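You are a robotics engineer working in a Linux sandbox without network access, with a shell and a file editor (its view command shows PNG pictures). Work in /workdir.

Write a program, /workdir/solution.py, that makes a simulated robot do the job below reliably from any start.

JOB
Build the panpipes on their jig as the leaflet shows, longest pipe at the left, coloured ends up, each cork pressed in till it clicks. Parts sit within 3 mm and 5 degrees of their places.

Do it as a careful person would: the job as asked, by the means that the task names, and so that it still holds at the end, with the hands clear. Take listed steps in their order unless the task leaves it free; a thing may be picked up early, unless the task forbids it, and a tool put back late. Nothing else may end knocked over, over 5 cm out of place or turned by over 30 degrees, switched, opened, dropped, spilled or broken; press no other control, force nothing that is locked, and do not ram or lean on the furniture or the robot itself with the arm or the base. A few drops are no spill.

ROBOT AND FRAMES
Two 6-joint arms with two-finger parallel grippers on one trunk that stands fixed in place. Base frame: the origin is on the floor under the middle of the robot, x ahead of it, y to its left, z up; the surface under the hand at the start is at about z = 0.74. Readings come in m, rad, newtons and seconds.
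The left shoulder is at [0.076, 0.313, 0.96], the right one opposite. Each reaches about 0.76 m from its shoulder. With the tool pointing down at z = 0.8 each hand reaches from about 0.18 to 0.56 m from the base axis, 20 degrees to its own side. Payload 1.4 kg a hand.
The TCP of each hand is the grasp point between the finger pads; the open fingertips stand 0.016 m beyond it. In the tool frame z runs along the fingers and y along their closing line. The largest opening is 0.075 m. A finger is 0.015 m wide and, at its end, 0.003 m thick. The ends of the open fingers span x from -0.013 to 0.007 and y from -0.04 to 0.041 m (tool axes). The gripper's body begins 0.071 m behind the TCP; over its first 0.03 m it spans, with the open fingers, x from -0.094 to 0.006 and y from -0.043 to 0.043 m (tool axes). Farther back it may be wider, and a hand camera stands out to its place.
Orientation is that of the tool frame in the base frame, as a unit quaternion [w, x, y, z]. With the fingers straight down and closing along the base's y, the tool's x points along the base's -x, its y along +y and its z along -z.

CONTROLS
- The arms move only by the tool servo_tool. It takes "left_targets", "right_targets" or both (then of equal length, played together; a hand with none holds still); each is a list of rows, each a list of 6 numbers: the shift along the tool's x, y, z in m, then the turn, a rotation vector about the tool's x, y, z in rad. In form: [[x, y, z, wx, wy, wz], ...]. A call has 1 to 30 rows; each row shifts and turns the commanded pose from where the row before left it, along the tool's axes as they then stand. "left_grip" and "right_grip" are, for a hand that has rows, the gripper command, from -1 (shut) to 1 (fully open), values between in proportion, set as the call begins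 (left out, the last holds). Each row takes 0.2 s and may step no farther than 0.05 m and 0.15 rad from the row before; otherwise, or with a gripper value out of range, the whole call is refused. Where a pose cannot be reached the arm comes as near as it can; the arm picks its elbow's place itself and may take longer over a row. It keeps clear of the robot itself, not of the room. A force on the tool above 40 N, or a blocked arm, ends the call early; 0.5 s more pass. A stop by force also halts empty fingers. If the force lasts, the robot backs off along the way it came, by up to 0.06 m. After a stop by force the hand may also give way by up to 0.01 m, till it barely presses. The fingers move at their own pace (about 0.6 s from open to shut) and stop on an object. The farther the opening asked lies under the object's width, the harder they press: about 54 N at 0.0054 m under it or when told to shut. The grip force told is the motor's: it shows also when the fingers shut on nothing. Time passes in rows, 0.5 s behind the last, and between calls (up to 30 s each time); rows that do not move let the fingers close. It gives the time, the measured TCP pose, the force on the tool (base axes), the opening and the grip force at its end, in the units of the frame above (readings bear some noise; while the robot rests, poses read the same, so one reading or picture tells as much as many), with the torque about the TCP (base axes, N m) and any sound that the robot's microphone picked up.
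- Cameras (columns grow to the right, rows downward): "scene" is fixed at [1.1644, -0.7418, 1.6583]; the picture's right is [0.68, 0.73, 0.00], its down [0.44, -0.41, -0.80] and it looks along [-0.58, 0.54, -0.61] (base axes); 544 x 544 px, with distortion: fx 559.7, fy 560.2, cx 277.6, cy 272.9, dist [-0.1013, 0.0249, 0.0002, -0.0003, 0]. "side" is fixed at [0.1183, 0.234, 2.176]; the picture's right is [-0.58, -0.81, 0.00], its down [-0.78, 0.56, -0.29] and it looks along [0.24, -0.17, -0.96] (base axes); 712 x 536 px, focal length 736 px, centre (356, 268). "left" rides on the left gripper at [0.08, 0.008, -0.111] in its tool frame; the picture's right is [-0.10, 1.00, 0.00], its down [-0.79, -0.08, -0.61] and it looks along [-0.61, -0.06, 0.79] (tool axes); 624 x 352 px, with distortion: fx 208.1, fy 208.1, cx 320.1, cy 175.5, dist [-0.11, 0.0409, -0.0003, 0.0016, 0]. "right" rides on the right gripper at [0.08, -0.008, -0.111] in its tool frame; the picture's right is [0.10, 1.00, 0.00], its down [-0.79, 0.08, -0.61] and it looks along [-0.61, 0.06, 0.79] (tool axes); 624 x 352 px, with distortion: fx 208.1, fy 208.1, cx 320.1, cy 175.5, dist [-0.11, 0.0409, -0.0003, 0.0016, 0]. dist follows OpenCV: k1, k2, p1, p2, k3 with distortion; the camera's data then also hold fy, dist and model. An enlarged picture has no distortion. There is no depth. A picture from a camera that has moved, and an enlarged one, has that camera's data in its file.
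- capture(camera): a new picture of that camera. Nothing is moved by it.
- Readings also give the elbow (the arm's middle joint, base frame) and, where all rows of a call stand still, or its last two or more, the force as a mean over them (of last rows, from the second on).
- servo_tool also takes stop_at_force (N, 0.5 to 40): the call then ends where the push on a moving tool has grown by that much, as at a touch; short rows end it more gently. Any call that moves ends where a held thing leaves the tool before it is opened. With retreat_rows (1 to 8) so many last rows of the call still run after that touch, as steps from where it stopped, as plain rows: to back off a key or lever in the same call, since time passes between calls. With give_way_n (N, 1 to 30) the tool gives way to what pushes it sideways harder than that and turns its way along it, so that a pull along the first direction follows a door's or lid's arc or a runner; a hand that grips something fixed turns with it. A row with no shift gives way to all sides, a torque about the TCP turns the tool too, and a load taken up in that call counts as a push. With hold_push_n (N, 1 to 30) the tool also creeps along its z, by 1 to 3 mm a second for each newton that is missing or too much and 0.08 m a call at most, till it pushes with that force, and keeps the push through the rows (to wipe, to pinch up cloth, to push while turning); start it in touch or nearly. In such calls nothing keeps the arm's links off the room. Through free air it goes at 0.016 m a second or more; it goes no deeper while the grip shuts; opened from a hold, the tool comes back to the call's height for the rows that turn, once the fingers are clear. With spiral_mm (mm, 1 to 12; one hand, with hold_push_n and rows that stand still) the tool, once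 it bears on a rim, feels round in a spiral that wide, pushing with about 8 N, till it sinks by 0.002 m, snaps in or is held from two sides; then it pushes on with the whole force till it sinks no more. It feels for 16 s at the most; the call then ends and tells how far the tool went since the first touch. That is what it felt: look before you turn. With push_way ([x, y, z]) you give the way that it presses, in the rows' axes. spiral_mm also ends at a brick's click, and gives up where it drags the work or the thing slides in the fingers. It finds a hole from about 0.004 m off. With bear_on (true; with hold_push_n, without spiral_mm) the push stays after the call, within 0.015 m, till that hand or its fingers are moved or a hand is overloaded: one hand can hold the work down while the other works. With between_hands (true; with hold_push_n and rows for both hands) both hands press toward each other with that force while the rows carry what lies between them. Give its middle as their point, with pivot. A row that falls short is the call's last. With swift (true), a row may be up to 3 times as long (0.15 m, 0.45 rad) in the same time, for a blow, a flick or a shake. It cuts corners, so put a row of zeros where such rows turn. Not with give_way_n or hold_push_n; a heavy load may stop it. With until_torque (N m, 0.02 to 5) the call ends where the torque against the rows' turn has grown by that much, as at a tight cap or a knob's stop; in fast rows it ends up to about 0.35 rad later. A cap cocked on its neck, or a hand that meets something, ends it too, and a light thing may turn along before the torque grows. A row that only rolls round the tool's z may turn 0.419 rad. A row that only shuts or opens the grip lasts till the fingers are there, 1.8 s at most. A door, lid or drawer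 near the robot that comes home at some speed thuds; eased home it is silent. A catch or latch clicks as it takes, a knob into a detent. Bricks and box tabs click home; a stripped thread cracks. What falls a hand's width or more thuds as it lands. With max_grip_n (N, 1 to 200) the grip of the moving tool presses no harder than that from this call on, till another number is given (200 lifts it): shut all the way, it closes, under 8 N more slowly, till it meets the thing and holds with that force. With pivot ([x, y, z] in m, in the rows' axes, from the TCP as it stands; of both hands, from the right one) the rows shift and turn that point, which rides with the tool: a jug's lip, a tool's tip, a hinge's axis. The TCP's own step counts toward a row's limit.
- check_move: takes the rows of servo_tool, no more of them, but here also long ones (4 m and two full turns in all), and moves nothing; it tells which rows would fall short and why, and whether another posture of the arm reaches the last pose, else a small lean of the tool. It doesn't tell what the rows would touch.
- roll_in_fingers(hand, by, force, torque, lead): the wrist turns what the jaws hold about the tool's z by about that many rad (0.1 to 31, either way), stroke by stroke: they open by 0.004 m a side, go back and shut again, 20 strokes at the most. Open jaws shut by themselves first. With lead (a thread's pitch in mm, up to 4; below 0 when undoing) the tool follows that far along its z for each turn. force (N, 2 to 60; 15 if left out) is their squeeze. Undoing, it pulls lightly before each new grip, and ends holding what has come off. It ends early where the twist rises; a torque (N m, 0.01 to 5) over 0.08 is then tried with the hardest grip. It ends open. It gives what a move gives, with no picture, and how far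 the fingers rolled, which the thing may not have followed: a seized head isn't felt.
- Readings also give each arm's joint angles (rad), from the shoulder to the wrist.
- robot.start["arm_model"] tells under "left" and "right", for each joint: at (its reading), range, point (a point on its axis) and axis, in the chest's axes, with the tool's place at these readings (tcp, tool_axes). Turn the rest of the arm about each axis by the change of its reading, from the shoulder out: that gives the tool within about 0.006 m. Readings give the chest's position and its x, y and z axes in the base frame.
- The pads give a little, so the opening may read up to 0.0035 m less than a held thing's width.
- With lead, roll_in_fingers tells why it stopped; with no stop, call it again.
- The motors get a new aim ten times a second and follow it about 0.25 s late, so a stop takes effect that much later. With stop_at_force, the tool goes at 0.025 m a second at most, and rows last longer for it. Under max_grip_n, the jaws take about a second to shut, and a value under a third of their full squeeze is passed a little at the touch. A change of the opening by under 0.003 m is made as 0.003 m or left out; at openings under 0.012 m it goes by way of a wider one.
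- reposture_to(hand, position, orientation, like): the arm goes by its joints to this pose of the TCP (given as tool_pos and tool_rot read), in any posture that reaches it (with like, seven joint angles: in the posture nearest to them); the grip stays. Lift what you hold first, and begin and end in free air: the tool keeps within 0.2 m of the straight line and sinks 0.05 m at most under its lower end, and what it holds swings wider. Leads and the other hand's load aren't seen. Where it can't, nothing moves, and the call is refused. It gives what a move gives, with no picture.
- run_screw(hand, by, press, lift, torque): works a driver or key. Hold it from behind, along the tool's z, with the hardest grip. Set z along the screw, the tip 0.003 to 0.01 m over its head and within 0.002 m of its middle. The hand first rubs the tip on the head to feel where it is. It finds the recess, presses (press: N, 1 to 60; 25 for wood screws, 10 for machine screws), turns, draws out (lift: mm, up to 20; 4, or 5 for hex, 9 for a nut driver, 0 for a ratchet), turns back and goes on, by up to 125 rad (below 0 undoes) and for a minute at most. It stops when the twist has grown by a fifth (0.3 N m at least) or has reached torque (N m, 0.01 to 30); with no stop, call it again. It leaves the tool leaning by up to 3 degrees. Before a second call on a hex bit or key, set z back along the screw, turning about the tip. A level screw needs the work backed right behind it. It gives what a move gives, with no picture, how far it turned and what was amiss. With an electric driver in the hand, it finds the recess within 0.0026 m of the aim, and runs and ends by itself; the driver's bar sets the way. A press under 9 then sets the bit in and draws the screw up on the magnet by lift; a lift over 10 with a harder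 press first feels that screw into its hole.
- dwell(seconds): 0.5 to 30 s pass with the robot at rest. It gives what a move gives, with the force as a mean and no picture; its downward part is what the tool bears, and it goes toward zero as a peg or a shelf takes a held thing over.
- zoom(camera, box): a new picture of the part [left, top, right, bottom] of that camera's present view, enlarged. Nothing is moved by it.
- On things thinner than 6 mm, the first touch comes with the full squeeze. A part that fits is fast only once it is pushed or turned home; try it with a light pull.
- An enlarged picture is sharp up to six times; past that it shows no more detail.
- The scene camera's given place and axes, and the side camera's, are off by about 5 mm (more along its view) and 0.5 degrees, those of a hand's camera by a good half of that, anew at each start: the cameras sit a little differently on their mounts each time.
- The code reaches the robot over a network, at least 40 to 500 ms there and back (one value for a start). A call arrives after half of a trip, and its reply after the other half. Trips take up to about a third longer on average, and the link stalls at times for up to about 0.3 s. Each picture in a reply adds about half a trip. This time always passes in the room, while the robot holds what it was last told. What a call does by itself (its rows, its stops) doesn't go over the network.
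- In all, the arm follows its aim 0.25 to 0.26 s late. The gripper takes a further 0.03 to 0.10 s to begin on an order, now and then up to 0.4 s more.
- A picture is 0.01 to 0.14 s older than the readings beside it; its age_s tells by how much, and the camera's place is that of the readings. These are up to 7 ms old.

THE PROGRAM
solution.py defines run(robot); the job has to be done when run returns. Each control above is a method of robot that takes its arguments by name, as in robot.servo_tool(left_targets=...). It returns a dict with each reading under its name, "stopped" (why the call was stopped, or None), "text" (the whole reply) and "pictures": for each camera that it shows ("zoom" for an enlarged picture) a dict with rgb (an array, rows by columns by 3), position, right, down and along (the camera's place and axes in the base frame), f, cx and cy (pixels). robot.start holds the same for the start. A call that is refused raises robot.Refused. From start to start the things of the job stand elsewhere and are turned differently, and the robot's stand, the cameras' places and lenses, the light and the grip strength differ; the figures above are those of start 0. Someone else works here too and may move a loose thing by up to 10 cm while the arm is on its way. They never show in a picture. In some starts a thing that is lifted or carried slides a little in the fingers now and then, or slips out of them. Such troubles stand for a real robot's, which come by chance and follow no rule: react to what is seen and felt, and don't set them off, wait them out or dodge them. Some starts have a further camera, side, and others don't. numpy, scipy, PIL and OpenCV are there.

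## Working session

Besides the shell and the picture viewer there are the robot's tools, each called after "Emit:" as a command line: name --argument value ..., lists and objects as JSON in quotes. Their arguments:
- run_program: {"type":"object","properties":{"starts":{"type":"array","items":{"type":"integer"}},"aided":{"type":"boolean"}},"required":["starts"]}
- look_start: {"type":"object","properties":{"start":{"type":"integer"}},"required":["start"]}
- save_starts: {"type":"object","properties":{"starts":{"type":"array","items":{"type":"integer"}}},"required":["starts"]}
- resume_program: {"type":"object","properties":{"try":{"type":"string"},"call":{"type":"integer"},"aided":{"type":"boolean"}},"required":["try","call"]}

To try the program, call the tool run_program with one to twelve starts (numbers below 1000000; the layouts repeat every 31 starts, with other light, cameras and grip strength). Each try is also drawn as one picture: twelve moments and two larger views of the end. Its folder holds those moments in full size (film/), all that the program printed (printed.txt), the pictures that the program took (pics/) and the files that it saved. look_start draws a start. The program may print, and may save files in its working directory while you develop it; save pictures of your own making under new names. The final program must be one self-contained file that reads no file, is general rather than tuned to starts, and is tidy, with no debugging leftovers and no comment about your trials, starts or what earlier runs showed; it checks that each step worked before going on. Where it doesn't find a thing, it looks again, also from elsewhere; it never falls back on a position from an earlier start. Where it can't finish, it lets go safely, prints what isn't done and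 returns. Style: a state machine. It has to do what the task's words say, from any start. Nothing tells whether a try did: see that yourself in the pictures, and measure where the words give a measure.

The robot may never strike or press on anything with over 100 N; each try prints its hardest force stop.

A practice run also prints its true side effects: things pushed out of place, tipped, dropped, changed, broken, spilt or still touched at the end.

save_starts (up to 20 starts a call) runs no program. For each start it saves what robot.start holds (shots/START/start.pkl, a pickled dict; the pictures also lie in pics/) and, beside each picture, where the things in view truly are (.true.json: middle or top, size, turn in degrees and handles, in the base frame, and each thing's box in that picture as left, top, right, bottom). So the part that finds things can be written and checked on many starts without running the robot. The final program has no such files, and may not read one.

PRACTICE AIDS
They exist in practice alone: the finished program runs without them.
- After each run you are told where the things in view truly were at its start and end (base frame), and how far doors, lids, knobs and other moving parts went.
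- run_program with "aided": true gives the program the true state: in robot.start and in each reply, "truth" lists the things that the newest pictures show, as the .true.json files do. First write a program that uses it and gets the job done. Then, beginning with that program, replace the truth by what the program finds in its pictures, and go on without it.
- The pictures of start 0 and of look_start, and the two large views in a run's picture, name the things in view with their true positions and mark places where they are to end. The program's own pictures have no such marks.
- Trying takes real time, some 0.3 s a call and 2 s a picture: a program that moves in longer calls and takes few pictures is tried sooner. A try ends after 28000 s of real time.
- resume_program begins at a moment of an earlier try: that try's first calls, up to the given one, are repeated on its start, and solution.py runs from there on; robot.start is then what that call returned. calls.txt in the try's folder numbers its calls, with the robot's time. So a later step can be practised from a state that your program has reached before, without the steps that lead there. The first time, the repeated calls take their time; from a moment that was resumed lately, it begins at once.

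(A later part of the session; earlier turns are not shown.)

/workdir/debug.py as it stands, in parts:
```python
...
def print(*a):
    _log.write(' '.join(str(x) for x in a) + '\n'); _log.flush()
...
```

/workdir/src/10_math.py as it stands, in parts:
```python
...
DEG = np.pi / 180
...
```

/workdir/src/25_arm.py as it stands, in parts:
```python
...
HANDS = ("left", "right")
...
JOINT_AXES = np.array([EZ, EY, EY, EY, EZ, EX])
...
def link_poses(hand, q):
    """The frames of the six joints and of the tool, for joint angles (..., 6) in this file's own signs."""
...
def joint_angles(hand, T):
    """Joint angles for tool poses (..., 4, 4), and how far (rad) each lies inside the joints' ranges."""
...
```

```bash
cd /workdir && cat src/60_planning.py src/70_control.py src/75_world.py
```

```text
# ---------------------------------------------------------------- clearance and paths

FAR = 0.03
TRAVEL_MARGIN = 0.014


class Space:
    """The free space of one arm, with its fingers gap mm apart and, maybe, a load (shape, pose in the tool)."""

    def __init__(self, hand, bodies, gap, load=None):
        self.hand, self.bodies = hand, [(s, inv(T)) for s, T in bodies]
        on_tool = np.vstack([hand_shape(gap).balls, CAMERA_STALK.balls])
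        self.own = len(on_tool)
        if load:
            on_tool = np.vstack([on_tool, np.c_[apply(load[1], load[0].balls[:, :3]), load[0].balls[:, 3]]])
        slack = 0.035 * np.maximum(np.linalg.norm(on_tool[:, :3] - EZ * TIP * MM, axis=1) - 0.02, 0)
        slack[self.own:] *= 0.3
        self.groups = [(6, on_tool[:, :3])] + [(j, s.balls[:, :3]) for j, s in LINKS.items() if j > 1]
        self.radii = np.concatenate([on_tool[:, 3] + slack] + [s.balls[:, 3] + 0.008 for j, s in LINKS.items() if j > 1])

    def clearance(self, qs):
        """For each row of joint angles: the least distance from the table and the bodies, up to FAR."""
        frames = link_poses(self.hand, qs)
        centres = np.concatenate([apply(frames[j], points) for j, points in self.groups], 1).astype(np.float32)
        gaps = centres[..., 2] - TABLE - self.radii
        for shape, back in self.bodies:
            corners = apply(inv(back), shape.corners())
            reach = (self.radii + FAR)[:, None]
            rows, balls = np.nonzero(((centres > corners.min(0) - reach) & (centres < corners.max(0) + reach)).all(-1))
            if len(rows):
                distance = shape.distance(apply(back, centres[rows, balls])) - self.radii[balls]
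                gaps[rows, balls] = np.minimum(gaps[rows, balls], distance)
        return np.minimum(gaps.min(1), FAR)

    def cost(self, poses, rises, wanted=0.004, least=0.0008):
        """How awkward each tool pose is, with the way straight up from it; infinite where it can't be done."""
        lifted = np.repeat(poses[None], len(rises), 0)
        lifted[..., 2, 3] += np.array(rises)[:, None]
        qs, room = joint_angles(self.hand, lifted)
        room = room.min(0)
        cost = np.where(room > 2.5 * DEG, 3 * np.maximum(1 - room / (14 * DEG), 0) ** 2, np.inf)
        cost += 4 * np.maximum(np.abs(qs[0, :, 4]) - 55 * DEG, 0)
        free = np.full(len(poses), FAR)
        for level in qs:
            index = np.flatnonzero(np.isfinite(cost) & (free > least))
            if len(index):
                free[index] = np.minimum(free[index], self.clearance(level[index]))
        return np.where(free > least, cost + 4 * np.maximum(1 - free / wanted, 0) ** 2, np.inf)

    def path(self, start, goal):
        """Joint-space corners of a free way from start to goal, or None. Near its ends it may pass closer."""
        ends = np.array([start, goal])
        end_points = link_poses(self.hand, ends)[6][:, :3, 3]
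        end_free = self.clearance(ends)

        def free_share(a, b):
            shares = np.linspace(0, 1, int(np.abs(b - a).max() / 0.02) + 2)[1:]
            qs = a + shares[:, None] * (b - a)
            away = np.linalg.norm(link_poses(self.hand, qs)[6][:, None, :3, 3] - end_points, axis=-1)
            needed = np.minimum((end_free - 0.001 + 0.15 * away).min(1), TRAVEL_MARGIN)
            blocked = np.flatnonzero(self.clearance(qs) < needed)
            return 1.0 if not len(blocked) else 0.8 * shares[blocked[0]] - 0.8 * shares[0]

        corners = [start, goal] if free_share(start, goal) == 1 else self._grow_trees(start, goal, free_share)
        for _ in range(2 if corners and len(corners) > 2 else 0):
            dense = [a + (b - a) * t for a, b in zip(corners, corners[1:]) for t in (0, 1 / 3, 2 / 3)] + [corners[-1]]
            corners, k = [dense[0]], 0
            while k < len(dense) - 1:
                k = next(j for j in range(len(dense) - 1, k, -1) if j == k + 1 or free_share(dense[k], dense[j]) == 1)
                corners.append(dense[k])
        return corners

    def _grow_trees(self, start, goal, free_share):
        rng = np.random.default_rng(1)
        trees = [[[start]], [[goal]]]
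        low, high = np.minimum(JOINT_LOW + 0.05, np.minimum(start, goal)), np.maximum(JOINT_HIGH - 0.05, np.maximum(start, goal))

        def grow(tree, target):
            branch = min(tree, key=lambda b: norm((b[-1] - target) * [1, 1, 0.8, 0.5, 0.4, 0.3]))
            share = free_share(branch[-1], target)
            if share > 0:
                tree.append(branch + [branch[-1] + share * (target - branch[-1])])
            return share

        for turn in range(500):
            mine, other = trees[turn % 2], trees[1 - turn % 2]
            raised = np.array([0, -0.5, 0.15, 0, 0, 0]) * rng.random()
            target = start + (goal - start) * rng.uniform(-0.1, 1.1, 6) + raised + rng.normal(size=6) * (0.1 + turn / 500)
            if grow(mine, np.clip(target, low, high)) > 0 and grow(other, mine[-1][-1]) == 1:
                return trees[0][-1] + trees[1][-1][-2::-1]
        return None


# ---------------------------------------------------------------- parts and their grips

TIP_CORNERS = np.array([[FINGER_FRONT, 0, TIP], [FINGER_BACK, 0, TIP]])


def tip_grip(tilt, point, overlap, reach):
    """The tool's pose on a part: the fingertips go overlap mm below the point and reach mm beyond it."""
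    R = tool_rotation(0, tilt * DEG)
    corners = TIP_CORNERS @ R.T
    side = 1 if tilt >= 0 else -1
    offset = [side * (reach - (side * corners[:, 0]).max()), 0, -overlap - corners[:, 2].min()]
    return pose(R, (np.array(point) + offset) * MM)


class Part(Thing):
    """A thing to be built in. It has grips (tool pose, price), turns that leave it alike, and a seat on the jig."""

    def __init__(self, name, shape, width, grips, turns, seat, entry):
        super().__init__(name, shape)
        self.width, self.turns, self.seat, self.entry = width, turns, seat, entry * MM
        self.grips = np.array([grip for grip, _ in grips])
        self.prices = np.array([price for _, price in grips])


ROUND_TURNS = spins(EZ, np.arange(36) * 10 * DEG)


def new_band(name, shape, height, entry):
    grips = [(spins(EZ, np.pi / 2) @ tip_grip(tilt, (along, 0, 0), 5, 6), abs(along) / 80 + abs(tilt - 10) / 80)
             for along in (-68, -50, -25, 0, 25, 50, 68) for tilt in (-30, -15, 0, 15, 25, 35, 45)]
    seat = shift(EZ * (height + BAND_HEIGHT / 2) * MM)
    return Part(name, shape, BAND_WIDTH, grips, spins(EZ, [0, np.pi]), seat, entry)


def new_pipe(k):
    length = PIPE_LENGTHS[k]
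    grips = [(tip_grip(tilt, (0, 0, length), overlap, 6.3), price + abs(tilt) / 90)
             for tilt in (-60, -45, -30, -15, 0, 15, 30, 45, 60) for overlap, price in ((13, 0.7), (20, 0.0))]
    seat = shift(np.array([0, peg_offset(k), JIG_TOP]) * MM)
    return Part(f"pipe {k + 1}", PIPES[k], 2 * PIPE_RADIUS, grips, ROUND_TURNS, seat, PEG_TOP - JIG_TOP)


def new_cork():
    grips = [(tip_grip(tilt, (0, 0, CORK_HEAD), 11.5 - max(-tilt - 45, 0) / 10, 6.0), abs(tilt) / 90)
             for tilt in (-70, -60, -50, -45, -30, -15, 0, 15, 30, 45, 55, 65, 75, 90)]
    return Part("cork", CORK, 2 * PIPE_RADIUS, grips, ROUND_TURNS, None, CORK_STEM)


def grip_costs(space, part, T, grips, rises, **how):
    """For each grip on the part at pose T: the least cost, and the tool pose that has it."""
    poses = T @ part.turns[None] @ grips[:, None]
    costs = space.cost(poses.reshape(-1, 4, 4), rises, **how).reshape(poses.shape[:2])
    return costs.min(1), poses[np.arange(len(grips)), costs.argmin(1)]


# ---------------------------------------------------------------- moving an arm

class Mishap(Exception):
    """A step did not go as planned."""


def read_pose(reply, hand):
    w, x, y, z = reply[f"{hand}_tool_rot"]
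    return pose(Rotation.from_quat([x, y, z, w]).as_matrix(), reply[f"{hand}_tool_pos"])


class Arm:
    """One arm. Poses given to it are true ones: it allows for its joints' errors and for their lag."""

    PLAY, JITTER, MOUNT = spread(0.9, 0.3), spread(0.15, 0.05), spread(3.0, 0.35)
    WIDEST = 75

    def __init__(self, robot, hand, belief):
        self.robot, self.hand, self.belief = robot, hand, belief
        self.reply = robot.start
        self.read = self.aim = read_pose(robot.start, hand)
        self.lead = np.zeros(6)
        self.lens = View(robot.start["pictures"][hand])
        self.mount = inv(self.read) @ self.lens.pose
        self.chain = Chain(hand)
        self.chain.read(self.read)
        self.tool = Frame(self.chain, np.eye(4))
        self.camera = Frame(self.tool, self.mount)
        for frame, cov in ((self.chain, Chain.DOUBT), (self.tool, self.PLAY), (self.camera, self.MOUNT)):
            belief.restart(frame, cov)
        self.load, self.grip = None, None

    @property
    def pose(self):
        return self.tool.pose

    @property
    def gap(self):
        return int(round(self.reply[f"{self.hand}_finger_gap"] / MM))

    @property
    def force(self):
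        return np.array(self.reply[f"{self.hand}_ft_force"], float)

    def bodies(self, fine=False):
        frames = link_poses(self.hand, self.chain.q)
        hand = hand_shape(self.gap) if fine else HAND_BULK
        return [(shape, frames[j]) for j, shape in LINKS.items()] + [(hand, self.pose), (CAMERA_STALK, self.pose)]

    def take_reading(self, reply):
        before = self.chain.read_q
        self.reply, self.read = reply, read_pose(reply, self.hand)
        self.chain.read(self.read)
        moved = norm(self.chain.read_q - before)
        keep = np.exp(-moved / 0.6)
        self.tool.local = to_pose(keep * to_step(self.tool.local))
        self.belief.loosen(self.tool, (1 - keep ** 2) * self.PLAY + min(1.0, moved / 0.01) * self.JITTER, keep)

    def angles_for(self, T):
        return joint_angles(self.hand, T @ inv(self.tool.local))[0]

    def servo(self, rows, opening=None, **how):
        """Play rows; the opening is in mm. Returns why the robot stopped early, or None."""
        if opening is not None:
            how[f"{self.hand}_grip"] = float(np.clip(2 * opening / self.WIDEST - 1, -1, 1))
        self.take_reading(self.robot.servo_tool(**{f"{self.hand}_targets": np.asarray(rows).tolist()}, **how))
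        for row in rows:
            self.aim = self.aim @ to_pose(row)
        if self.reply["stopped"] or "hold_push_n" in how:
            self.aim = link_poses(self.hand, self.chain.read_q + self.lead)[6]
        return self.reply["stopped"]

    def follow(self, qs, rests=2, **how):
        """Go through rows of true joint angles."""
        bias = np.array([self.chain.bias(q - self.chain.errors[:6]) for q in qs])
        aims = [self.aim] + list(link_poses(self.hand, qs - bias + self.lead)[6])
        rows = [to_step(inv(a) @ b) for a, b in zip(aims, aims[1:])] + [np.zeros(6)] * rests
        for chunk in np.array_split(rows, (len(rows) + 29) // 30):
            stopped = self.servo(chunk, **how)
            if stopped:
                return stopped
        return None

    def trim(self, gain=1.0):
        """In free air: note how far the joints stay behind their aim."""
        self.lead += gain * (joint_angles(self.hand, self.aim)[0] - self.chain.read_q - self.lead)

    def line(self, T, stride=0.008, **how):
        """Go straight to a pose, by at most stride in each row."""
        step = to_step(inv(self.pose) @ T)
        count = int(max(norm(step[:3]), 0.15 * norm(step[3:])) / stride) + 1
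        return self.follow(self.angles_for(np.array([blend(self.pose, T, (k + 1) / count) for k in range(count)])), **how)

    def glide(self, T, within=1.0, stride=0.008, point=(0, 0, 0), tries=4, **how):
        """Go straight through free air, and correct till a point of the tool is within so many mm of its goal."""
        for _ in range(tries):
            far = norm(T[:3, 3] - self.pose[:3, 3]) > 8 * MM
            stopped = self.line(T, stride, **how)
            if stopped:
                raise Mishap(f"the {self.hand} arm was stopped: {stopped}")
            self.trim(0.8 if far else 0.55)
            miss = (apply(self.pose, point) - apply(T, point)) * (1, 1, 0.6)
            if np.linalg.norm(miss, axis=-1).max() < within * MM:
                break

    def travel(self, T, space, **how):
        """Go to a pose by a free way, slowly where it is narrow."""
        corners = space.path(self.chain.q, self.angles_for(T))
        if corners is None:
            raise Mishap(f"the {self.hand} arm finds no free way")
        qs = np.vstack([np.linspace(a, b, int(np.abs(b - a).max() / 0.008) + 2)[:-1] for a, b in zip(corners, corners[1:])]
                       + [corners[-1]])
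        tool = link_poses(self.hand, qs)[6]
        marks = apply(tool, np.array([[0, 0, 0.05], [0, 0, -0.1], [0.08, 0, -0.1], [-0.09, 0, -0.1]]))
        turns = np.linalg.norm(np.diff(tool[:, :3, :3], axis=0), axis=(1, 2)) / np.sqrt(2)
        lengths = np.maximum(np.linalg.norm(np.diff(marks, axis=0), axis=-1).max(1), 0.33 * turns) + 1e-7
        along = np.cumsum(lengths)
        speeds = np.clip(1.3 * space.clearance(qs[1:]), 0.008, 0.036)
        speeds[[0, -1]] = 0.008
        speeds = np.sqrt((speeds ** 2 + 0.016 * np.abs(along[:, None] - along)).min(1))
        times = np.r_[0, np.cumsum(lengths / speeds)]
        ticks = np.linspace(0, times[-1], int(times[-1]) + 2)[1:]
        stopped = self.follow(np.array([np.interp(ticks, times, column) for column in qs.T]).T, **how)
        if stopped:
            raise Mishap(f"the {self.hand} arm was stopped: {stopped}")
        self.trim()

    def set_fingers(self, opening, **how):
        self.servo(np.zeros((1, 6)), opening, **how)
        self.servo(np.zeros((2, 6)))

    def fingertips(self):
        return apply(self.pose, np.array([(x, e * (self.gap / 2 + 3), z) for e in (-1, 1) for x, z in ((6, TIP), (-16, 2))]) * MM)

    def picture(self, points, margin=0.01):
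        """A picture of the hand's camera, enlarged on the points."""
        local = apply(inv(self.camera.pose), points)
        pixels, size = self.lens.to_pixels(local), self.lens.size
        pad = margin * self.lens.f / max(np.median(local[:, 2]), 0.05)
        low, high = np.clip(pixels.min(0) - pad, 0, size), np.clip(pixels.max(0) + pad, 0, size)
        half = np.clip(((high - low) / size).max(), 1 / 6, 0.98) * size / 2
        middle = np.clip((low + high) / 2, half, size - half)
        reply = self.robot.zoom(camera=self.hand, box=[int(v) for v in np.r_[middle - half, middle + half]])
        view = View(reply["pictures"]["zoom"]).tie(self.camera, self.read @ self.mount)
        view.blinds = [(hand_shape(self.gap), inv(self.camera.local @ view.offset))]
        return view


# ---------------------------------------------------------------- the table and what is seen on it

WORK_AREA = (0.19, 0.80, -0.46, 0.54)
ON_TABLE = spread((40, 40, 0.15), (0.08, 0.08, 8))
GOOD_FIT, ENOUGH_SEEN = 0.55, 15


def flat_stances(yaws, rest=np.eye(4)):
    return [flat_pose(0, 0, TABLE, yaw * DEG) @ rest for yaw in yaws]


def around(points, margin):
    """The part of the work area that holds the points, with a margin."""
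    low, high = np.min(points, 0) - margin, np.max(points, 0) + margin
    return max(low[0], WORK_AREA[0]), min(high[0], WORK_AREA[1]), max(low[1], WORK_AREA[2]), min(high[1], WORK_AREA[3])


CORK_ON_SIDE = shift(EZ * PIPE_RADIUS * MM) @ spins(EY, -np.pi / 2)
CORK_STANCES = flat_stances(range(0, 360, 20), CORK_ON_SIDE)
BAND_STANCES = flat_stances(range(0, 180, 4), shift(EZ * BAND_HEIGHT / 2 * MM))


class World:
    """The arms and the things, with the means to find and to measure them."""

    def __init__(self, robot):
        self.belief = Belief()
        self.left, self.right = self.arms = [Arm(robot, hand, self.belief) for hand in HANDS]
        self.jig, self.block = Thing("jig", JIG), Thing("cork block", BLOCK)
        self.stand, self.leaflet = Thing("pipe stand", STAND), Thing("leaflet", LEAFLET)
        self.plain = new_band("plain band", PLAIN_BAND, SEAT_TOP, PEG_TOP - SEAT_TOP)
        self.strap = new_band("strap band", STRAP_BAND, POST_TOP, JIG_TOP + PIPE_LENGTHS[0] - POST_TOP)
        self.pipes, self.corks = [new_pipe(k) for k in range(8)], [new_cork() for _ in range(8)]
        self.parts = [self.plain] + self.pipes + [self.strap] + self.corks
        self.things = [self.jig, self.stand, self.block, self.leaflet] + self.parts

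    def other(self, arm):
        return self.right if arm is self.left else self.left

    def bodies(self, *without):
        return [(t.shape, t.pose) for t in self.things if t.known and t not in without]

    def space(self, arm, gap=None, without=(), load=True, other_arm=True):
        bodies = self.bodies(arm.load, *without) + [(TRUNK, np.eye(4))] + (self.other(arm).bodies() if other_arm else [])
        carried = (arm.load.shape, arm.load.local) if arm.load and load else None
        return Space(arm.hand, bodies, arm.gap if gap is None else int(gap), carried)

    def put(self, thing, parent, local, cov):
        thing.parent, thing.local = parent, local
        self.belief.restart(thing, cov)

    def riders(self, thing):
        return [t for t in self.things if t.parent is thing and t.known]

    def looks_of(self, thing):
        """The shape by which a thing is seen, and the bodies that may hide it."""
        shape, own = thing.shape, [thing]
        if thing is self.stand:
            own += self.riders(thing)
            shape = make_stand(tuple(k for k, pipe in enumerate(self.pipes) if pipe.parent is thing))
        return shape, self.bodies(*own)

    def doubt(self, view, frame, shape):
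        """How a frame's pose in a view depends on the errors, and its covariance with the picture's own."""
        slopes, cov = self.belief.relation(frame, view.update().frame)
        middle = (shape.low + shape.high) / 2
        blur = 0.06 + 0.15 * norm(apply(frame.pose, middle) - view.pose[:3, 3]) / view.f / MM
        turn = blur * MM / norm(shape.high - middle) / DEG
        return slopes, cov + carry_spread(spread(blur, turn), shift(middle))

    def arms_in(self, view):
        return [body for arm in self.arms if arm.camera is not view.frame for body in arm.bodies(fine=True)]

    def measure(self, view, thing, slack=None, least=GOOD_FIT):
        """Fit a known thing in a view, and believe the fit if it is good. It may have moved by slack."""
        shape, others = self.looks_of(thing)
        return self.fit_frame(view, thing, shape, others + self.arms_in(view), least, slack)

    def fit_frame(self, view, frame, shape, others, least, slack=None):
        slopes, cov = self.doubt(view, frame, shape)
        fit = search(shape, frame.pose, [view], cov, others)
        if slack is not None and fit.share < 0.93:
            moved = search(shape, frame.pose, [view], cov + slack, others)
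            if moved.share > max(least, fit.share + 0.04) and moved.seen >= ENOUGH_SEEN:
                fit, cov = moved, cov + slack
                self.belief.loosen(frame, slack)
        fit.good = fit.share >= least and fit.seen >= ENOUGH_SEEN
        if fit.good:
            self.belief.absorb(slopes, cov, to_step(inv(frame.pose) @ fit.pose), fit.cov)
        return fit

    def measure_fingers(self, view, arm):
        bare = copy.copy(view)
        bare.blinds = []
        return self.fit_frame(bare, arm.tool, hand_shape(arm.gap), self.bodies(), 0.7)

    def find(self, view, thing, stances, region, step, count=4, least=GOOD_FIT):
        """Look for a thing that rests on the table somewhere in the region."""
        shape, others = self.looks_of(thing)
        trials = []
        for T in sweep(shape, stances, [view.update()], region, step, count, others):
            prior = carry_spread(ON_TABLE, pose(T[:3, :3].T))
            self.put(thing, None, T, prior)
            slopes, cov = self.doubt(view, thing, shape)
            middle = (shape.low + shape.high) / 2
            across = linalg.null_space((middle - apply(inv(T), view.pose[:3, 3]))[None]).T @ adjoint(shift(-middle))[:3]
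            near = cov - cov @ across.T @ np.linalg.inv(across @ cov @ across.T + step ** 2 * np.eye(2)) @ across @ cov
            rough = search(shape, T, [view], near, others)
            trials.append((refine(shape, rough.pose, [view], cov, others, anchor=T, widths=(1.2, 0.9)), T, prior))
        thing.local = None
        fit, T, prior = max(trials, key=lambda t: t[0].share * t[0].seen / (t[0].seen + 8), default=(Fit(None, None), 0, 0))
        fit.good = fit.share >= least and fit.seen >= ENOUGH_SEEN
        if fit.good:
            self.put(thing, None, T, prior)
            slopes, cov = self.doubt(view, thing, shape)
            self.belief.absorb(slopes, cov, to_step(inv(T) @ fit.pose), fit.cov)
        return fit

    def vantage(self, arm, points, subjects=(), distance=0.2, across=None):
        """A free pose from which the arm's camera sees the points; if given, across the line of sight from there."""
        rng, count = np.random.default_rng(2), 2500
        target = points.mean(0)
        heading = yaw_of(target - arm_base(arm.hand)) + rng.uniform(-110, 110, count) * DEG
        dip, off, roll = (rng.uniform(low, high, count) * DEG for low, high in ((12, 80), (8, 20), (-50, 50)))
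        away = distance * rng.uniform(0.9, 2.0, count)
        sight = spins(EZ, heading) @ spins(EY, dip)
        poses = sight @ spins(EX, roll) @ spins(EY, off - np.pi / 2) @ pose(TOOL_DOWN)
        eyes = target - away[:, None] * sight[:, :3, 0]
        poses[:, :3, 3] = eyes - poses[:, :3, :3] @ arm.camera.local[:3, 3]
        costs = self.space(arm).cost(poses, (0,), wanted=FAR, least=0.018) + 3 * away / distance
        if across is not None:
            costs += 8 * (sight[:, :3, 0] @ unit(target - across)) ** 2
        others = self.bodies(*subjects) + self.other(arm).bodies(fine=True)
        best = [k for k in np.argsort(costs)[:120] if np.isfinite(costs[k])]
        if not best:
            raise Mishap(f"the {arm.hand} arm finds no place to look from")
        return poses[min(best, key=lambda k: costs[k] + 8 * hidden(points, eyes[k], others, 2 * MM).mean())]
```

```bash
cd /workdir && cat survey.py skills.py exp_cork.py debug.py plantest.py dev.py mont.py
```

```text
def survey(w):
    for arm in w.arms:
        s = SIDE[arm.hand]
        arm.travel(pose(tool_rotation(-12 * s * DEG, 25 * DEG), (0.27, 0.04 + 0.2 * s, 1.08)), w.space(arm))
    for pipe, peg in zip(w.pipes, STAND_PEGS):
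        w.put(pipe, w.stand, shift(np.r_[peg, STAND_TOP] * MM), spread((0.3, 0.3, 0.1), (0.2, 0.2, 0.01)))
    def corners(x0, x1, y0, y1): return np.array([(x, y, TABLE) for x in (x0, x1) for y in (y0, y1)])
    for arm in w.arms:
        view = arm.picture(np.vstack([corners(0.33, 0.62, -0.18, 0.32), apply(arm.pose, [[0, 0.04, 0.0], [0, -0.04, 0.0]])]))
        w.measure_fingers(view, arm)
        if w.jig.known: w.measure(view, w.jig)
        else: w.find(view, w.jig, flat_stances(range(-12, 13, 4)), (0.36, 0.64, -0.15, 0.3), 0.005)
    view = w.left.picture(corners(0.25, 0.72, 0.0, 0.55))
    w.find(view, w.stand, flat_stances(range(-60, 61, 4)), (0.25, 0.7, 0.1, 0.54), 0.005)
    for band in (w.plain, w.strap): w.find(view, band, BAND_STANCES, WORK_AREA, 0.005)
    view = w.right.picture(corners(0.25, 0.72, -0.4, 0.1))
    w.find(view, w.block, flat_stances(range(-44, 45, 4)), (0.3, 0.7, -0.4, 0.1), 0.005)
    for band in (w.plain, w.strap):
        if band.known: w.measure(view, band)
        else: w.find(view, band, BAND_STANCES, WORK_AREA, 0.005)
    for arm in w.arms:
        view = arm.picture(np.vstack([corners(0.6, 1.0, -0.3, 0.4), corners(0.8, 0.9, -0.3, 0.4) + EZ * 0.26]))
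        if w.leaflet.known: w.measure(view, w.leaflet)
        else: w.find(view, w.leaflet, flat_stances(range(-28, 29, 4), spins(EY, LEAFLET_LEAN)), (0.6, 0.9, -0.2, 0.35), 0.008)
    view = w.right.picture(corners(0.32, 0.68, -0.38, 0.08))
    w.measure(view, w.block)
    corks = list(w.corks)
    for hole in BLOCK_HOLES:
        cork = corks[0]
        w.put(cork, w.block, shift(np.r_[hole, BLOCK_TOP] * MM), spread((0.4, 0.4, 0.2), (0.5, 0.5, 0.01)))
        if w.measure(view, cork, 0.7).good: corks.pop(0)
        else: cork.local = None
    for cork in corks:
        if not w.find(view, cork, CORK_STANCES, around([w.block.middle], 0.22), 0.003).good: break
    for arm in w.arms: print(arm.hand, 'errors', arm.chain.errors / DEG, 'mount', fmt(to_step(inv(arm.mount) @ arm.camera.local)))




def raised(T, height):
    return shift(EZ * height) @ T


def plan(w, part, seat, arms=None):
    best = (np.inf,)
    for arm in arms or w.arms:
        a, A = grip_costs(w.space(arm, part.width + 9, [part], other_arm=False), part, part.pose, part.grips, (0, 0.02, 0.045))
        b, B = grip_costs(w.space(arm, part.width + 5, [part], other_arm=False), part, seat, part.grips, (0, part.entry / 2, part.entry + 0.02))
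        c = a + b + part.prices
        k = c.argmin()
        if c[k] < best[0]: best = (c[k], arm, inv(part.pose) @ A[k], k, B[k])
    if len(best) > 1: print('plan', part.name, best[0], best[1].hand, 'grip', best[3], 'tool z', (part.pose @ best[2])[:3, 2], '>', best[4][:3, 2])
    return best


def park(w, arm):
    T = pose(tool_rotation(SIDE[arm.hand] * 20 * DEG, 15 * DEG), (0.25, 0.42 * SIDE[arm.hand], 1.02))
    if norm(arm.pose[:3, 3] - T[:3, 3]) > 0.03: arm.travel(T, w.space(arm))


def slide_slack(part, size=1.0):
    return carry_spread(spread(np.array((3, 0.4, 3)) * size, np.array((1, 4, 1)) * size), inv(part.local))


def pick(w, arm, part, hold, force=30):
    opening = part.width + 9
    park(w, w.other(arm))
    arm.travel(raised(part.pose @ hold, 0.04), w.space(arm, max(opening, arm.gap)), opening=opening, max_grip_n=200)
    for height in (0.022, 0.008):
        view = arm.picture(np.vstack([part.corners(), arm.fingertips()]), 0.02)
        w.measure_fingers(view, arm)
        if part.parent: w.measure(view, part.parent)
        if not w.measure(view, part).good:
            arm.travel(w.vantage(arm, part.corners(), [part], 0.3), w.space(arm))
            view = arm.picture(part.corners(), 0.12)
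            region = around([part.middle], 0.13); part.local = None
            w.find(view, part, BAND_STANCES if part.width > 20 else CORK_STANCES, region, 0.004)
            return False
        arm.glide(raised(part.pose @ hold, height), 0.8, 0.006)
    arm.glide(part.pose @ hold, 0.8, 0.004)
    print('  at grip: err', fmt(to_step(inv(part.pose @ hold) @ arm.pose)), 'force', arm.force)
    before = arm.pose
    arm.set_fingers(0, max_grip_n=force)
    print('  shut: gap', arm.reply[arm.hand + '_finger_gap'], 'grip', arm.reply[arm.hand + '_finger_force'], 'moved', fmt(to_step(inv(before) @ arm.pose)), 'force', arm.force)
    assert arm.gap > 10
    local = inv(arm.pose) @ part.pose
    w.put(part, arm.tool, local, carry_spread(spread((0.8, 0.6, 0.8), (0.7, 1.5, 1.0)), inv(local)))
    arm.load = part
    start = arm.pose
    for h in (0.25, 0.5, 1.0):
        arm.glide(raised(start, h * 0.045), 1.5, 0.006, tries=1)
    view = arm.picture(np.vstack([part.corners(), arm.fingertips()]))
    w.measure_fingers(view, arm)
    w.measure(view, part, slide_slack(part))
    print('  in hand: moved by', fmt(to_step(part.local @ inv(local))))
    return True


class Placing:
    def __init__(self, w, arm, part, base, seat):
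        self.w, self.arm, self.part, self.base = w, arm, part, base
        poses = base.pose @ seat @ part.turns @ inv(part.local)
        costs = w.space(arm, part.width + 5, load=False, other_arm=False).cost(poses, (0, part.entry / 2, part.entry + 0.02), least=-0.002)
        self.seat = seat @ part.turns[costs.argmin()]
        self.marks = np.array([[0, -0.085, -0.008], [0, 0.085, -0.008]]) if part.width > 20 else np.array([[0, 0, part.shape.low[2]]])
        self.other = w.other(arm)

    def goal(self, h):
        return raised(self.base.pose @ self.seat, h) @ inv(self.part.local)

    def error(self):
        return apply(self.part.pose, self.marks) - apply(self.base.pose @ self.seat, self.marks)

    def zone(self):
        box = np.array(list(itertools.product((-0.012, 0.012), (-0.012, 0.012), (-0.012, 0.012))))
        return (apply(self.part.pose, self.marks)[:, None] + box).reshape(-1, 3)

    def arrive(self, hover):
        w, arm = self.w, self.arm
        arm.travel(self.goal(self.part.entry + hover), w.space(arm))
        self.other.travel(w.vantage(self.other, self.zone(), [self.part, self.base, w.jig], 0.2, arm.camera.pose[:3, 3]), w.space(self.other))
        print('  observer at', mm(self.other.camera.pose[:3, 3]), 'own', mm(arm.camera.pose[:3, 3]))

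    def look(self, slack=False):
        w, part = self.w, self.part
        w.belief.loosen(part, carry_spread(spread(0.1, 0.1), inv(part.local)))
        for arm in (self.arm, self.other):
            small = part in w.corks
            view = arm.picture(np.vstack([self.zone()] + ([part.corners()] if arm is self.arm else [])), 0.015 if small else 0.03)
            for thing in [w.jig] + [p for p in w.pipes if p.placed and part not in w.pipes]:
                w.measure(view, thing)
            w.measure(view, part, slide_slack(part) if slack else None)
            print('  part vs seat', mm(self.error()).ravel(), 'turn', rot_vector((inv(self.base.pose @ self.seat) @ part.pose)[:3, :3]) / DEG, 'sd', fmt(np.sqrt(np.diag(w.belief.relation(part, self.base)[1]))))

    def glide(self, h, within=0.6):
        self.arm.glide(self.goal(h), within, 0.004, point=apply(self.part.local, self.marks), tries=5)

    def lower(self, h):
        stopped = self.arm.line(self.goal(h), 0.002)
        e = self.error() - EZ * h
        print(f'  down to {h * 1000:.1f}: err', mm(e).ravel(), 'force', self.arm.force, stopped or '')
        return e[:, 2].max()

    def release(self):
        w, arm, part = self.w, self.arm, self.part
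        before = arm.pose
        arm.set_fingers(part.width + 6, max_grip_n=200)
        print('  opened: gap', arm.gap, 'moved', fmt(to_step(inv(before) @ arm.pose)), 'force', arm.force)
        arm.load = None
        w.put(part, self.base, self.seat, spread(0.4, 0.4)); part.placed = True
        arm.glide(raised(arm.pose, 0.03), 3, tries=1)
        for a in (arm, self.other):
            view = a.picture(np.vstack([self.zone(), part.corners()]), 0.02)
            w.measure(view, w.jig)
            w.measure(view, part, spread((1, 1, 3), (1, 1, 0.5)))
        print('  released: vs seat', fmt(to_step(inv(self.seat) @ part.local)))


def fetch(w, part, seat):
    while True:
        best = plan(w, part, seat)
        if pick(w, best[1], part, best[2]): return best[1]


def press_pose(w, cork):
    best = (np.inf,)
    for arm in w.arms:
        H, TT, LL = np.meshgrid(np.arange(-180, 180, 10), np.arange(-10, 41, 5), np.arange(-20, 21, 10))
        poses = np.array([spins(EZ, h * DEG) @ spins(EX, l * DEG) @ tip_grip(t, (0, 0, 0), 0, 6) for h, t, l in zip(H.ravel(), TT.ravel(), LL.ravel())])
        low = apply(poses, np.array([[FINGER_FRONT, 0, TIP], [FINGER_BACK, 0, TIP], [0.35, 0, TIP]]) * MM)
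        touch = low[np.arange(len(low)), np.where(TT.ravel() == 0, 2, low[:, :2, 2].argmin(1))]
        top = apply(cork.pose, EZ * CORK_HEAD * MM)
        poses[:, :3, 3] += top - touch
        cost = w.space(arm, 0, [cork], other_arm=False).cost(poses, (0, 0.02))
        F = link_poses(arm.hand, joint_angles(arm.hand, poses)[0])
        lever = np.array([np.cross(top - F[j][:, :3, 3], EZ)[:, None] @ (F[j][:, :3, :3] @ JOINT_AXES[j])[..., None] for j in (3, 4, 5)])[..., 0, 0].T
        cost = cost + np.linalg.norm(lever, axis=1) / 0.02
        k = cost.argmin()
        print('press option', arm.hand, cost[k], H.ravel()[k], TT.ravel()[k], LL.ravel()[k], 'levers', mm(lever[k]))
        if cost[k] < best[0]: best = (cost[k], arm, inv(cork.pose) @ poses[k])
    return best[1:]


def run(robot):
    w = World(robot)
    survey(w)
    for part in [w.plain] + [w.pipes[k] for k in (3, 1)]:
        arm = fetch(w, part, w.jig.pose @ part.seat)
        p = Placing(w, arm, part, w.jig, part.seat)
        p.arrive(0.012); p.look(True)
        if part is w.plain:
            p.glide(0.008); p.look(); p.glide(0.0055, 0.5)
            for h in (3.5, 2, 0.5, -1, -2.5): p.lower(h * MM)
        else:
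            p.glide(part.entry + 0.004); p.look(); p.glide(part.entry + 0.002)
            for h in (30, 28, 26, 22, 12, 1):
                assert p.lower(h * MM) < 0.005
        p.release()
        checkpoint(w, robot)
    for k in (1, 3):
        pipe = w.pipes[k]; seat = shift(EZ * PIPE_LENGTHS[k] * MM)
        part = min((c for c in w.corks if c.known and not c.placed), key=lambda c: plan(w, c, pipe.pose @ seat)[0])
        arm = fetch(w, part, pipe.pose @ seat)
        p = Placing(w, arm, part, pipe, seat)
        p.arrive(0.01); p.look(True)
        p.glide(part.entry + 0.003); p.look(); p.glide(part.entry + 0.0015, 0.5)
        for h in (9, 7.5, 6, 4, 2): p.lower(h * MM)
        p.release()
        checkpoint(w, robot)
        arm, hold = press_pose(w, part)
        park(w, w.other(arm))
        arm.travel(raised(part.pose @ hold, 0.015), w.space(arm), opening=0)
        view = arm.picture(np.vstack([part.corners(), pipe.corners()]))
        w.measure(view, w.jig); w.measure(view, pipe); w.measure(view, part)
        arm.glide(raised(part.pose @ hold, 0.003))
        for h in np.arange(0, -24, -1.5):
            arm.line(raised(part.pose @ hold, h * MM), 0.002)
            print('  press', h, mm(arm.pose[:3, 3] - (part.pose @ hold)[:3, 3]), 'force', arm.force)
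            if arm.force[2] > 31: break
        arm.line(raised(part.pose @ hold, 0.02), 0.005)
        view = arm.picture(np.vstack([part.corners(), pipe.corners()]))
        w.measure(view, w.jig); w.measure(view, pipe, spread(0.5, (1, 1, 0.01))); w.measure(view, part, spread((0.3, 0.3, 2), (1, 1, 0.01)))
    park(w, arm)


# ================= development hooks (not part of the final program)
import time as _time, pickle as _pickle, os as _os
np.set_printoptions(precision=2, suppress=True, linewidth=200)
DBG = dict(n=0, view=None, items=[], notes=[], calls=0, t0=_time.time(), log=[])
_log = open('log.txt', 'w')
def print(*a):
    _log.write(' '.join(str(x) for x in a) + '\n'); _log.flush()
def mm(v): return np.round(np.asarray(v) * 1000, 1)
def fmt(step): return '[' + ' '.join(f'{v:.1f}' for v in np.r_[step[:3] / MM, step[3:] / DEG]) + ']'
def _flush():
    view = DBG['view']
    if view is None: return
    im = view.rgb[:, :, ::-1].copy()
    for pixels, good in DBG['items']:
        q = np.round(pixels).astype(int); im[q[:, 1], q[:, 0]] = (0, 255, 0) if good else (0, 0, 255)
    for k, t in enumerate([f"#{view.number}"] + DBG['notes']):
        cv2.putText(im, t, (3, 12 + 12 * k), 0, 0.38, (0, 0, 0), 3); cv2.putText(im, t, (3, 12 + 12 * k), 0, 0.38, (255, 255, 255), 1)
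    cv2.imwrite(f"o{view.number:04d}.jpg", im, [1, 90])
def _note(view, name, shape, fit, others, before=None):
    if DBG['view'] is None or DBG['view'].rgb is not view.rgb: DBG.update(view=view, items=[], notes=[])
    step = ''
    if fit.pose is not None:
        DBG['items'].append((Outline(view, shape, fit.pose, others, limit=3000).pixels, fit.good))
        if before is not None: step = fmt(to_step(inv(before) @ fit.pose))
        step += ' sd' + fmt(np.sqrt(np.diag(fit.cov)))
    DBG['notes'].append(f"{name} {fit.share:.2f}/{fit.seen:.0f}")
    if fit.seen > 0 and (name != 'fingers' or not fit.good): print(f"   #{view.number} {name} {fit.share:.2f}/{fit.seen:.0f} {'' if fit.good else 'BAD '}{step}")
    _flush()
def _hook():
    picture, fit_frame, find, servo = Arm.picture, World.fit_frame, World.find, Arm.servo
    def picture2(self, *a, **k):
        view = picture(self, *a, **k); DBG['calls'] += 1; view.number = DBG['calls']; return view
    def fit_frame2(self, view, frame, shape, others, *a, **k):
        frozen = copy.copy(view.update()); before = frame.pose
        fit = fit_frame(self, view, frame, shape, others, *a, **k)
        _note(frozen, getattr(frame, 'name', 'fingers'), shape, fit, others, before); return fit
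    def find2(self, view, thing, *a, **k):
        frozen = copy.copy(view.update()); shape, others = self.looks_of(thing); t = _time.time()
        fit = find(self, view, thing, *a, **k)
        _note(frozen, 'find ' + thing.name, shape, fit, others)
        if fit.good: print('      at', mm(thing.middle), f'{_time.time() - t:.1f}s')
        return fit
    def servo2(self, rows, *a, **k):
        stopped = servo(self, rows, *a, **k); DBG['calls'] += 1
        DBG['log'].append(dict(n=DBG['calls'], hand=self.hand, aim=self.aim, read=self.read, rows=np.array(rows), how=k, force=self.force, torque=np.array(self.reply[self.hand + '_ft_torque']), joints=self.reply[self.hand + '_joint angles'], gap=self.gap, clock=self.reply['clock'], true=self.pose, stopped=stopped))
        odd = [l for l in self.reply['text'].splitlines() if not l.startswith(('clock', 'left', 'right', 'chest'))]
        if odd: print('   call', DBG['calls'], 'TEXT', odd, [k for k in self.reply if not k.startswith(('clock', 'left', 'right', 'chest'))])
        if stopped: print(f"   call {DBG['calls']} stopped: {stopped}")
        return stopped
    Arm.picture, World.fit_frame, World.find, Arm.servo = picture2, fit_frame2, find2, servo2
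_hook()
def _shapes():
    named = {k: v for k, v in globals().items() if isinstance(v, Shape)}
    named.update({f'pipe{k}': v for k, v in enumerate(PIPES)})
    return named
def checkpoint(obj, robot, tag=''):
    ids = {id(v): k for k, v in _shapes().items()}
    class P(_pickle.Pickler):
        def persistent_id(self, o):
            if o is robot: return ('robot', '')
            if isinstance(o, type) and globals().get(o.__name__) is o and o.__module__ == Shape.__module__: return ('class', o.__name__)
            if id(o) in ids: return ('shape', ids[id(o)])
    with open(f"ck{DBG['calls']:04d}.pkl", 'wb') as f: P(f).dump((obj, DBG['calls'], tag))
    print('checkpoint', DBG['calls'], tag)
def restore(path, robot):
    class U(_pickle.Unpickler):
        def persistent_load(self, k): return robot if k[0] == 'robot' else globals()[k[1]] if k[0] == 'class' else _shapes()[k[1]]
    obj, DBG['calls'], tag = U(open(path, 'rb')).load()
    return obj, tag
_run = run
def run(robot):
    try: _run(robot)
    finally:
        _pickle.dump(DBG['log'], open('log.pkl', 'wb'))
        __import__('builtins').print(f"calls {DBG['calls']} real {_time.time() - DBG['t0']:.0f}s cpu {_time.process_time():.0f}s")
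from ba import *
lay=pickle.load(open('v/lay.pkl','rb'))
def lying(x,y,yaw):  # stem toward yaw
    return flat_pose(x,y,TABLE+0.009,yaw)@spins(EY,-np.pi/2)@shift([0,0,-0.002])
def desc(T):
    z=T[:3,2]; return f"h{yaw_of(np.cross(T[:3,1],EZ))/DEG:.0f}/t{np.arccos(-z[2])/DEG:.0f}"
for s in range(int(sys.argv[1]),int(sys.argv[2])):
    t0=time.time()
    tr={json.dumps(t['centre']):t for c in glob.glob(f'shots/{s}/pics/*.true.json') for t in json.load(open(c))['things']}.values()
    J=lay[s]['jig']; J=flat_pose(*J[:2,3],TABLE,0); S=lay[s]['stand']; S=flat_pose(*S[:2,3],TABLE,yaw_of(S[:3,0])); B=lay[s]['block']; B=flat_pose(*B[:2,3],TABLE,yaw_of(B[:3,0]))
    W={'jig':(JIG,J),'stand':(STAND,S),'block':(BLOCK,B),'trunk':(TRUNK,np.eye(4))}
    parts={'plain':new_band('plain',PLAIN_BAND,30,20),'strap':new_band('strap',STRAP_BAND,62,130)}
    for k in range(8): parts[k]=new_pipe(k); W[k]=(PIPES[k],S@shift(np.r_[STAND_PEGS[k],12]*MM))
    n=0
    for t in tr:
        if 'band' in t['name']: nm=t['name'][:5]; W[nm]=(parts[nm].shape,flat_pose(*t['centre'],(t['yaw']+90)*DEG))
        if 'cork' in t['name']:
            W[f'c{n}']=(CORK,lying(*t['centre'][:2],t['yaw']*DEG) if t['tilt']>45 else flat_pose(*t['centre'][:2],0.758,0)); parts[f'c{n}']=new_cork(); n+=1
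    out=[]
    for key in ['plain',3,2,1,0,4,5,6,7,'strap']+[f'c{i}' for i in range(n)]:
        p=parts[key]; others=[v for k,v in W.items() if k!=key]; best=(np.inf,''); cp=cq=np.inf
        if p.seat is None: k=[0,2,4,5,6,7,1,3][int(key[1:])]; p.seat=shift(np.array([0,peg_offset(k),20+PIPE_LENGTHS[k]+3])*MM)
        for h in HANDS:
            a,A=grip_costs(Space(h,others,p.width+9),p,W[key][1],p.grips,(0,0.02,0.045))
            b,Bp=grip_costs(Space(h,others,p.width+5),p,J@p.seat,p.grips,(0,p.entry/2,p.entry+0.02))
            c=a+b+p.prices; i=c.argmin(); cp=min(cp,a.min()); cq=min(cq,b.min())
            if c[i]<best[0]: best=(c[i],f'{h[0]}{desc(A[i])}>{desc(Bp[i])}')
        if best[0]>3 or len(sys.argv)>3: out.append(f'{key}:{best[0]:.1f} {best[1]} ({cp:.1f},{cq:.1f})'+(f' @{W[key][1][:2,3]}' if cp>5 else ''))
        W[key]=(p.shape,J@p.seat)
    print(s,round(time.time()-t0),' | '.join(out),flush=True)
import glob,json,pickle,os,sys,time
for f in sorted(glob.glob('/workdir/src/[0-9]*.py')):
    if int(os.path.basename(f)[:2])<90: exec(compile(open(f).read(),f,'exec'))
from mont import mont
np.set_printoptions(precision=3,suppress=True,linewidth=200)
def loadpic(png):
    p=json.load(open(png[:-4]+'.json')); p['rgb']=cv2.imread(png)[:,:,::-1].copy(); return p
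def runpics(run):
    fs=[f for f in sorted(glob.glob(f'/workdir/runs/{run}/pics/*.png'),key=lambda f:int(os.path.basename(f).split('_')[0])) if not os.path.basename(f).startswith('000')]
    return fs
def draw(view,items,k=1,text=None):
    im=cv2.resize(view.rgb[:,:,::-1].copy(),None,fx=k,fy=k,interpolation=cv2.INTER_CUBIC)
    cols=[(0,255,0),(255,0,255),(255,255,0),(0,255,255),(255,0,0),(0,0,255)]
    for j,(s,T) in enumerate(items):
        o=Outline(view,s,T,[x for i,x in enumerate(items) if i!=j],limit=3000)
        for p in o.pixels:
            q=np.round((p+0.5)*k-0.5).astype(int); im[q[1],q[0]]=cols[j%6]
            if k>1: im[q[1]:q[1]+2,q[0]:q[0]+2]=cols[j%6]
    if text: cv2.putText(im,text,(3,14),0,0.5,(255,255,255),3); cv2.putText(im,text,(3,14),0,0.5,(0,0,0),1)
    return im
def ray(v,u,w):
    return v.pose[:3,3], unit(v.pose[:3,:3]@[(u-v.centre[0])/v.f,(w-v.centre[1])/v.fy,1])
def tri(*rs):
    A=sum(np.eye(3)-np.outer(d,d) for o,d in rs); b=sum((np.eye(3)-np.outer(d,d))@o for o,d in rs); return np.linalg.solve(A,b)
import sys,cv2,numpy as np
def mont(files,cols,out,scale=1.0,label=True):
    ims=[cv2.imread(f) if isinstance(f,str) else f for f in files]
    ims=[cv2.resize(i,None,fx=scale,fy=scale,interpolation=cv2.INTER_AREA if scale<1 else cv2.INTER_CUBIC) for i in ims]
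    h=max(i.shape[0] for i in ims); w=max(i.shape[1] for i in ims)
    rows=(len(ims)+cols-1)//cols
    M=np.zeros((rows*h,cols*w,3),np.uint8)
    for k,i in enumerate(ims):
        if label and isinstance(files[k],str):
            i=i.copy(); cv2.putText(i,files[k].split('/')[-1][:-4],(3,14),0,0.5,(0,255,0),1)
        M[k//cols*h:k//cols*h+i.shape[0],k%cols*w:k%cols*w+i.shape[1]]=i
    cv2.imwrite(out,M)
if __name__=='__main__':
    mont(sys.argv[4:],int(sys.argv[2]),sys.argv[1],float(sys.argv[3]))
```

View /workdir/start0/pics/000_scene.png

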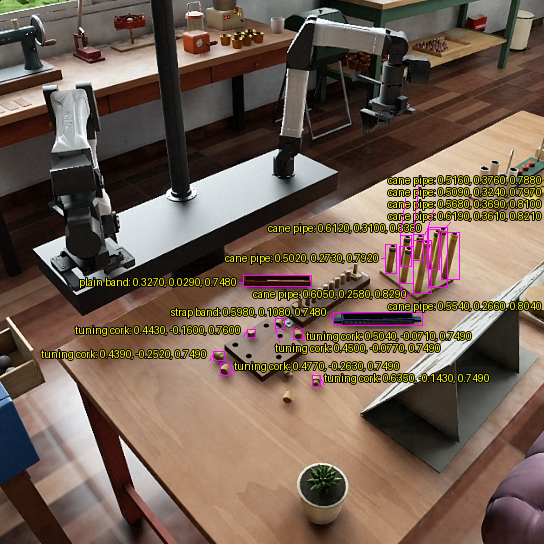

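```bash
cd /workdir && export OMP_NUM_THREADS=1 && ls runs runs/*/ | head -80; find runs -name log.pkl
```

```text
runs:
003_start0
004_start5
005_start0
006_start0
007_start0
007_start31
007_start62
008_start0
009_start1
009_start13
009_start22
009_start4
010_start0
010_start1
010_start4
011_start0
012_start0
012_start31
013_start0
014_start0
015_start0

runs/003_start0/:
calls.txt
film
film.png
pics
printed.txt
solution.py

runs/004_start5/:
pics

runs/005_start0/:
calls.txt
film
film.png
pics
printed.txt
solution.py

runs/006_start0/:
calls.txt
film
film.png
log.pkl
pics
printed.txt
solution.py

runs/007_start0/:
log.pkl
pics
printed.txt
solution.py

runs/007_start31/:
calls.txt
film
film.png
log.pkl
pics
printed.txt
solution.py

runs/007_start62/:
log.pkl
pics
printed.txt
solution.py

runs/008_start0/:
calls.txt
film
film.png
log.pkl
pics
printed.txt
solution.py
runs/015_start0/log.pkl
runs/012_start31/log.pkl
runs/008_start0/log.pkl
runs/010_start4/log.pkl
runs/006_start0/log.pkl
runs/007_start31/log.pkl
runs/011_start0/log.pkl
runs/014_start0/log.pkl
runs/012_start0/log.pkl
runs/007_start0/log.pkl
runs/007_start62/log.pkl
runs/010_start0/log.pkl
runs/010_start1/log.pkl
runs/013_start0/log.pkl
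```

```bash
cd /workdir && export OMP_NUM_THREADS=1 && cat > t.py <<'E'
from dev import *
for run in ['012_start0','012_start31','013_start0','014_start0','015_start0','010_start1']:
    L=pickle.load(open(f'runs/{run}/log.pkl','rb'))
    for hand in HANDS:
        X=[];Y=[]
        for r in L:
            if r['hand']!=hand or r['stopped'] or 'hold_push_n' in r['how']: continue
            q=joint_angles(hand,r['read'])[0]; qa=joint_angles(hand,r['aim'])[0]
            F=link_poses(hand,q); p=F[6][:3,3]
            ax=[f[:3,:3]@a for f,a in zip(F,JOINT_AXES)]
            tau=np.array([np.cross(a,p-f[:3,3])@r['force']+a@r['torque'] for f,a in zip(F,ax)])
            X.append(qa-q);Y.append(tau)
        X=np.array(X);Y=np.array(Y)
        if len(X)<25: continue
        out=[]
        for j in range(6):
            a=np.polyfit(X[:,j],Y[:,j],1); res=Y[:,j]-np.polyval(a,X[:,j])
            out.append(f'k={a[0]:.1f} b={a[1]:.2f} res={res.std():.2f} sdx={X[:,j].std()/DEG:.2f}')
        print(run,hand,len(X),' | '.join(out))
E
python3 t.py
```

```text
Traceback (most recent call last):
  File "/workdir/t.py", line 11, in <module>
    tau=np.array([np.cross(a,p-f[:3,3])@r['force']+a@r['torque'] for f,a in zip(F,ax)])
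                                                     ~^^^^^^^^^^
KeyError: 'torque'
```

```bash
cd /workdir && export OMP_NUM_THREADS=1 && sed -i "s/if r\['hand'\]!=hand or/if 'torque' not in r or r['hand']!=hand or/" t.py && python3 t.py
```

```text
014_start0 left 90 k=-6.1 b=-0.03 res=0.30 sdx=0.11 | k=-56.2 b=-0.12 res=0.65 sdx=0.25 | k=0.3 b=-0.01 res=0.84 sdx=0.33 | k=5.8 b=0.08 res=0.56 sdx=0.30 | k=-3.4 b=-0.01 res=0.10 sdx=0.17 | k=-4.0 b=-0.01 res=0.08 sdx=0.19
015_start0 left 110 k=12.7 b=0.03 res=0.21 sdx=0.11 | k=6.5 b=0.08 res=0.30 sdx=0.13 | k=25.0 b=0.06 res=0.53 sdx=0.22 | k=-20.1 b=0.01 res=0.34 sdx=0.22 | k=-0.4 b=0.01 res=0.09 sdx=0.15 | k=-0.5 b=0.00 res=0.04 sdx=0.14
```

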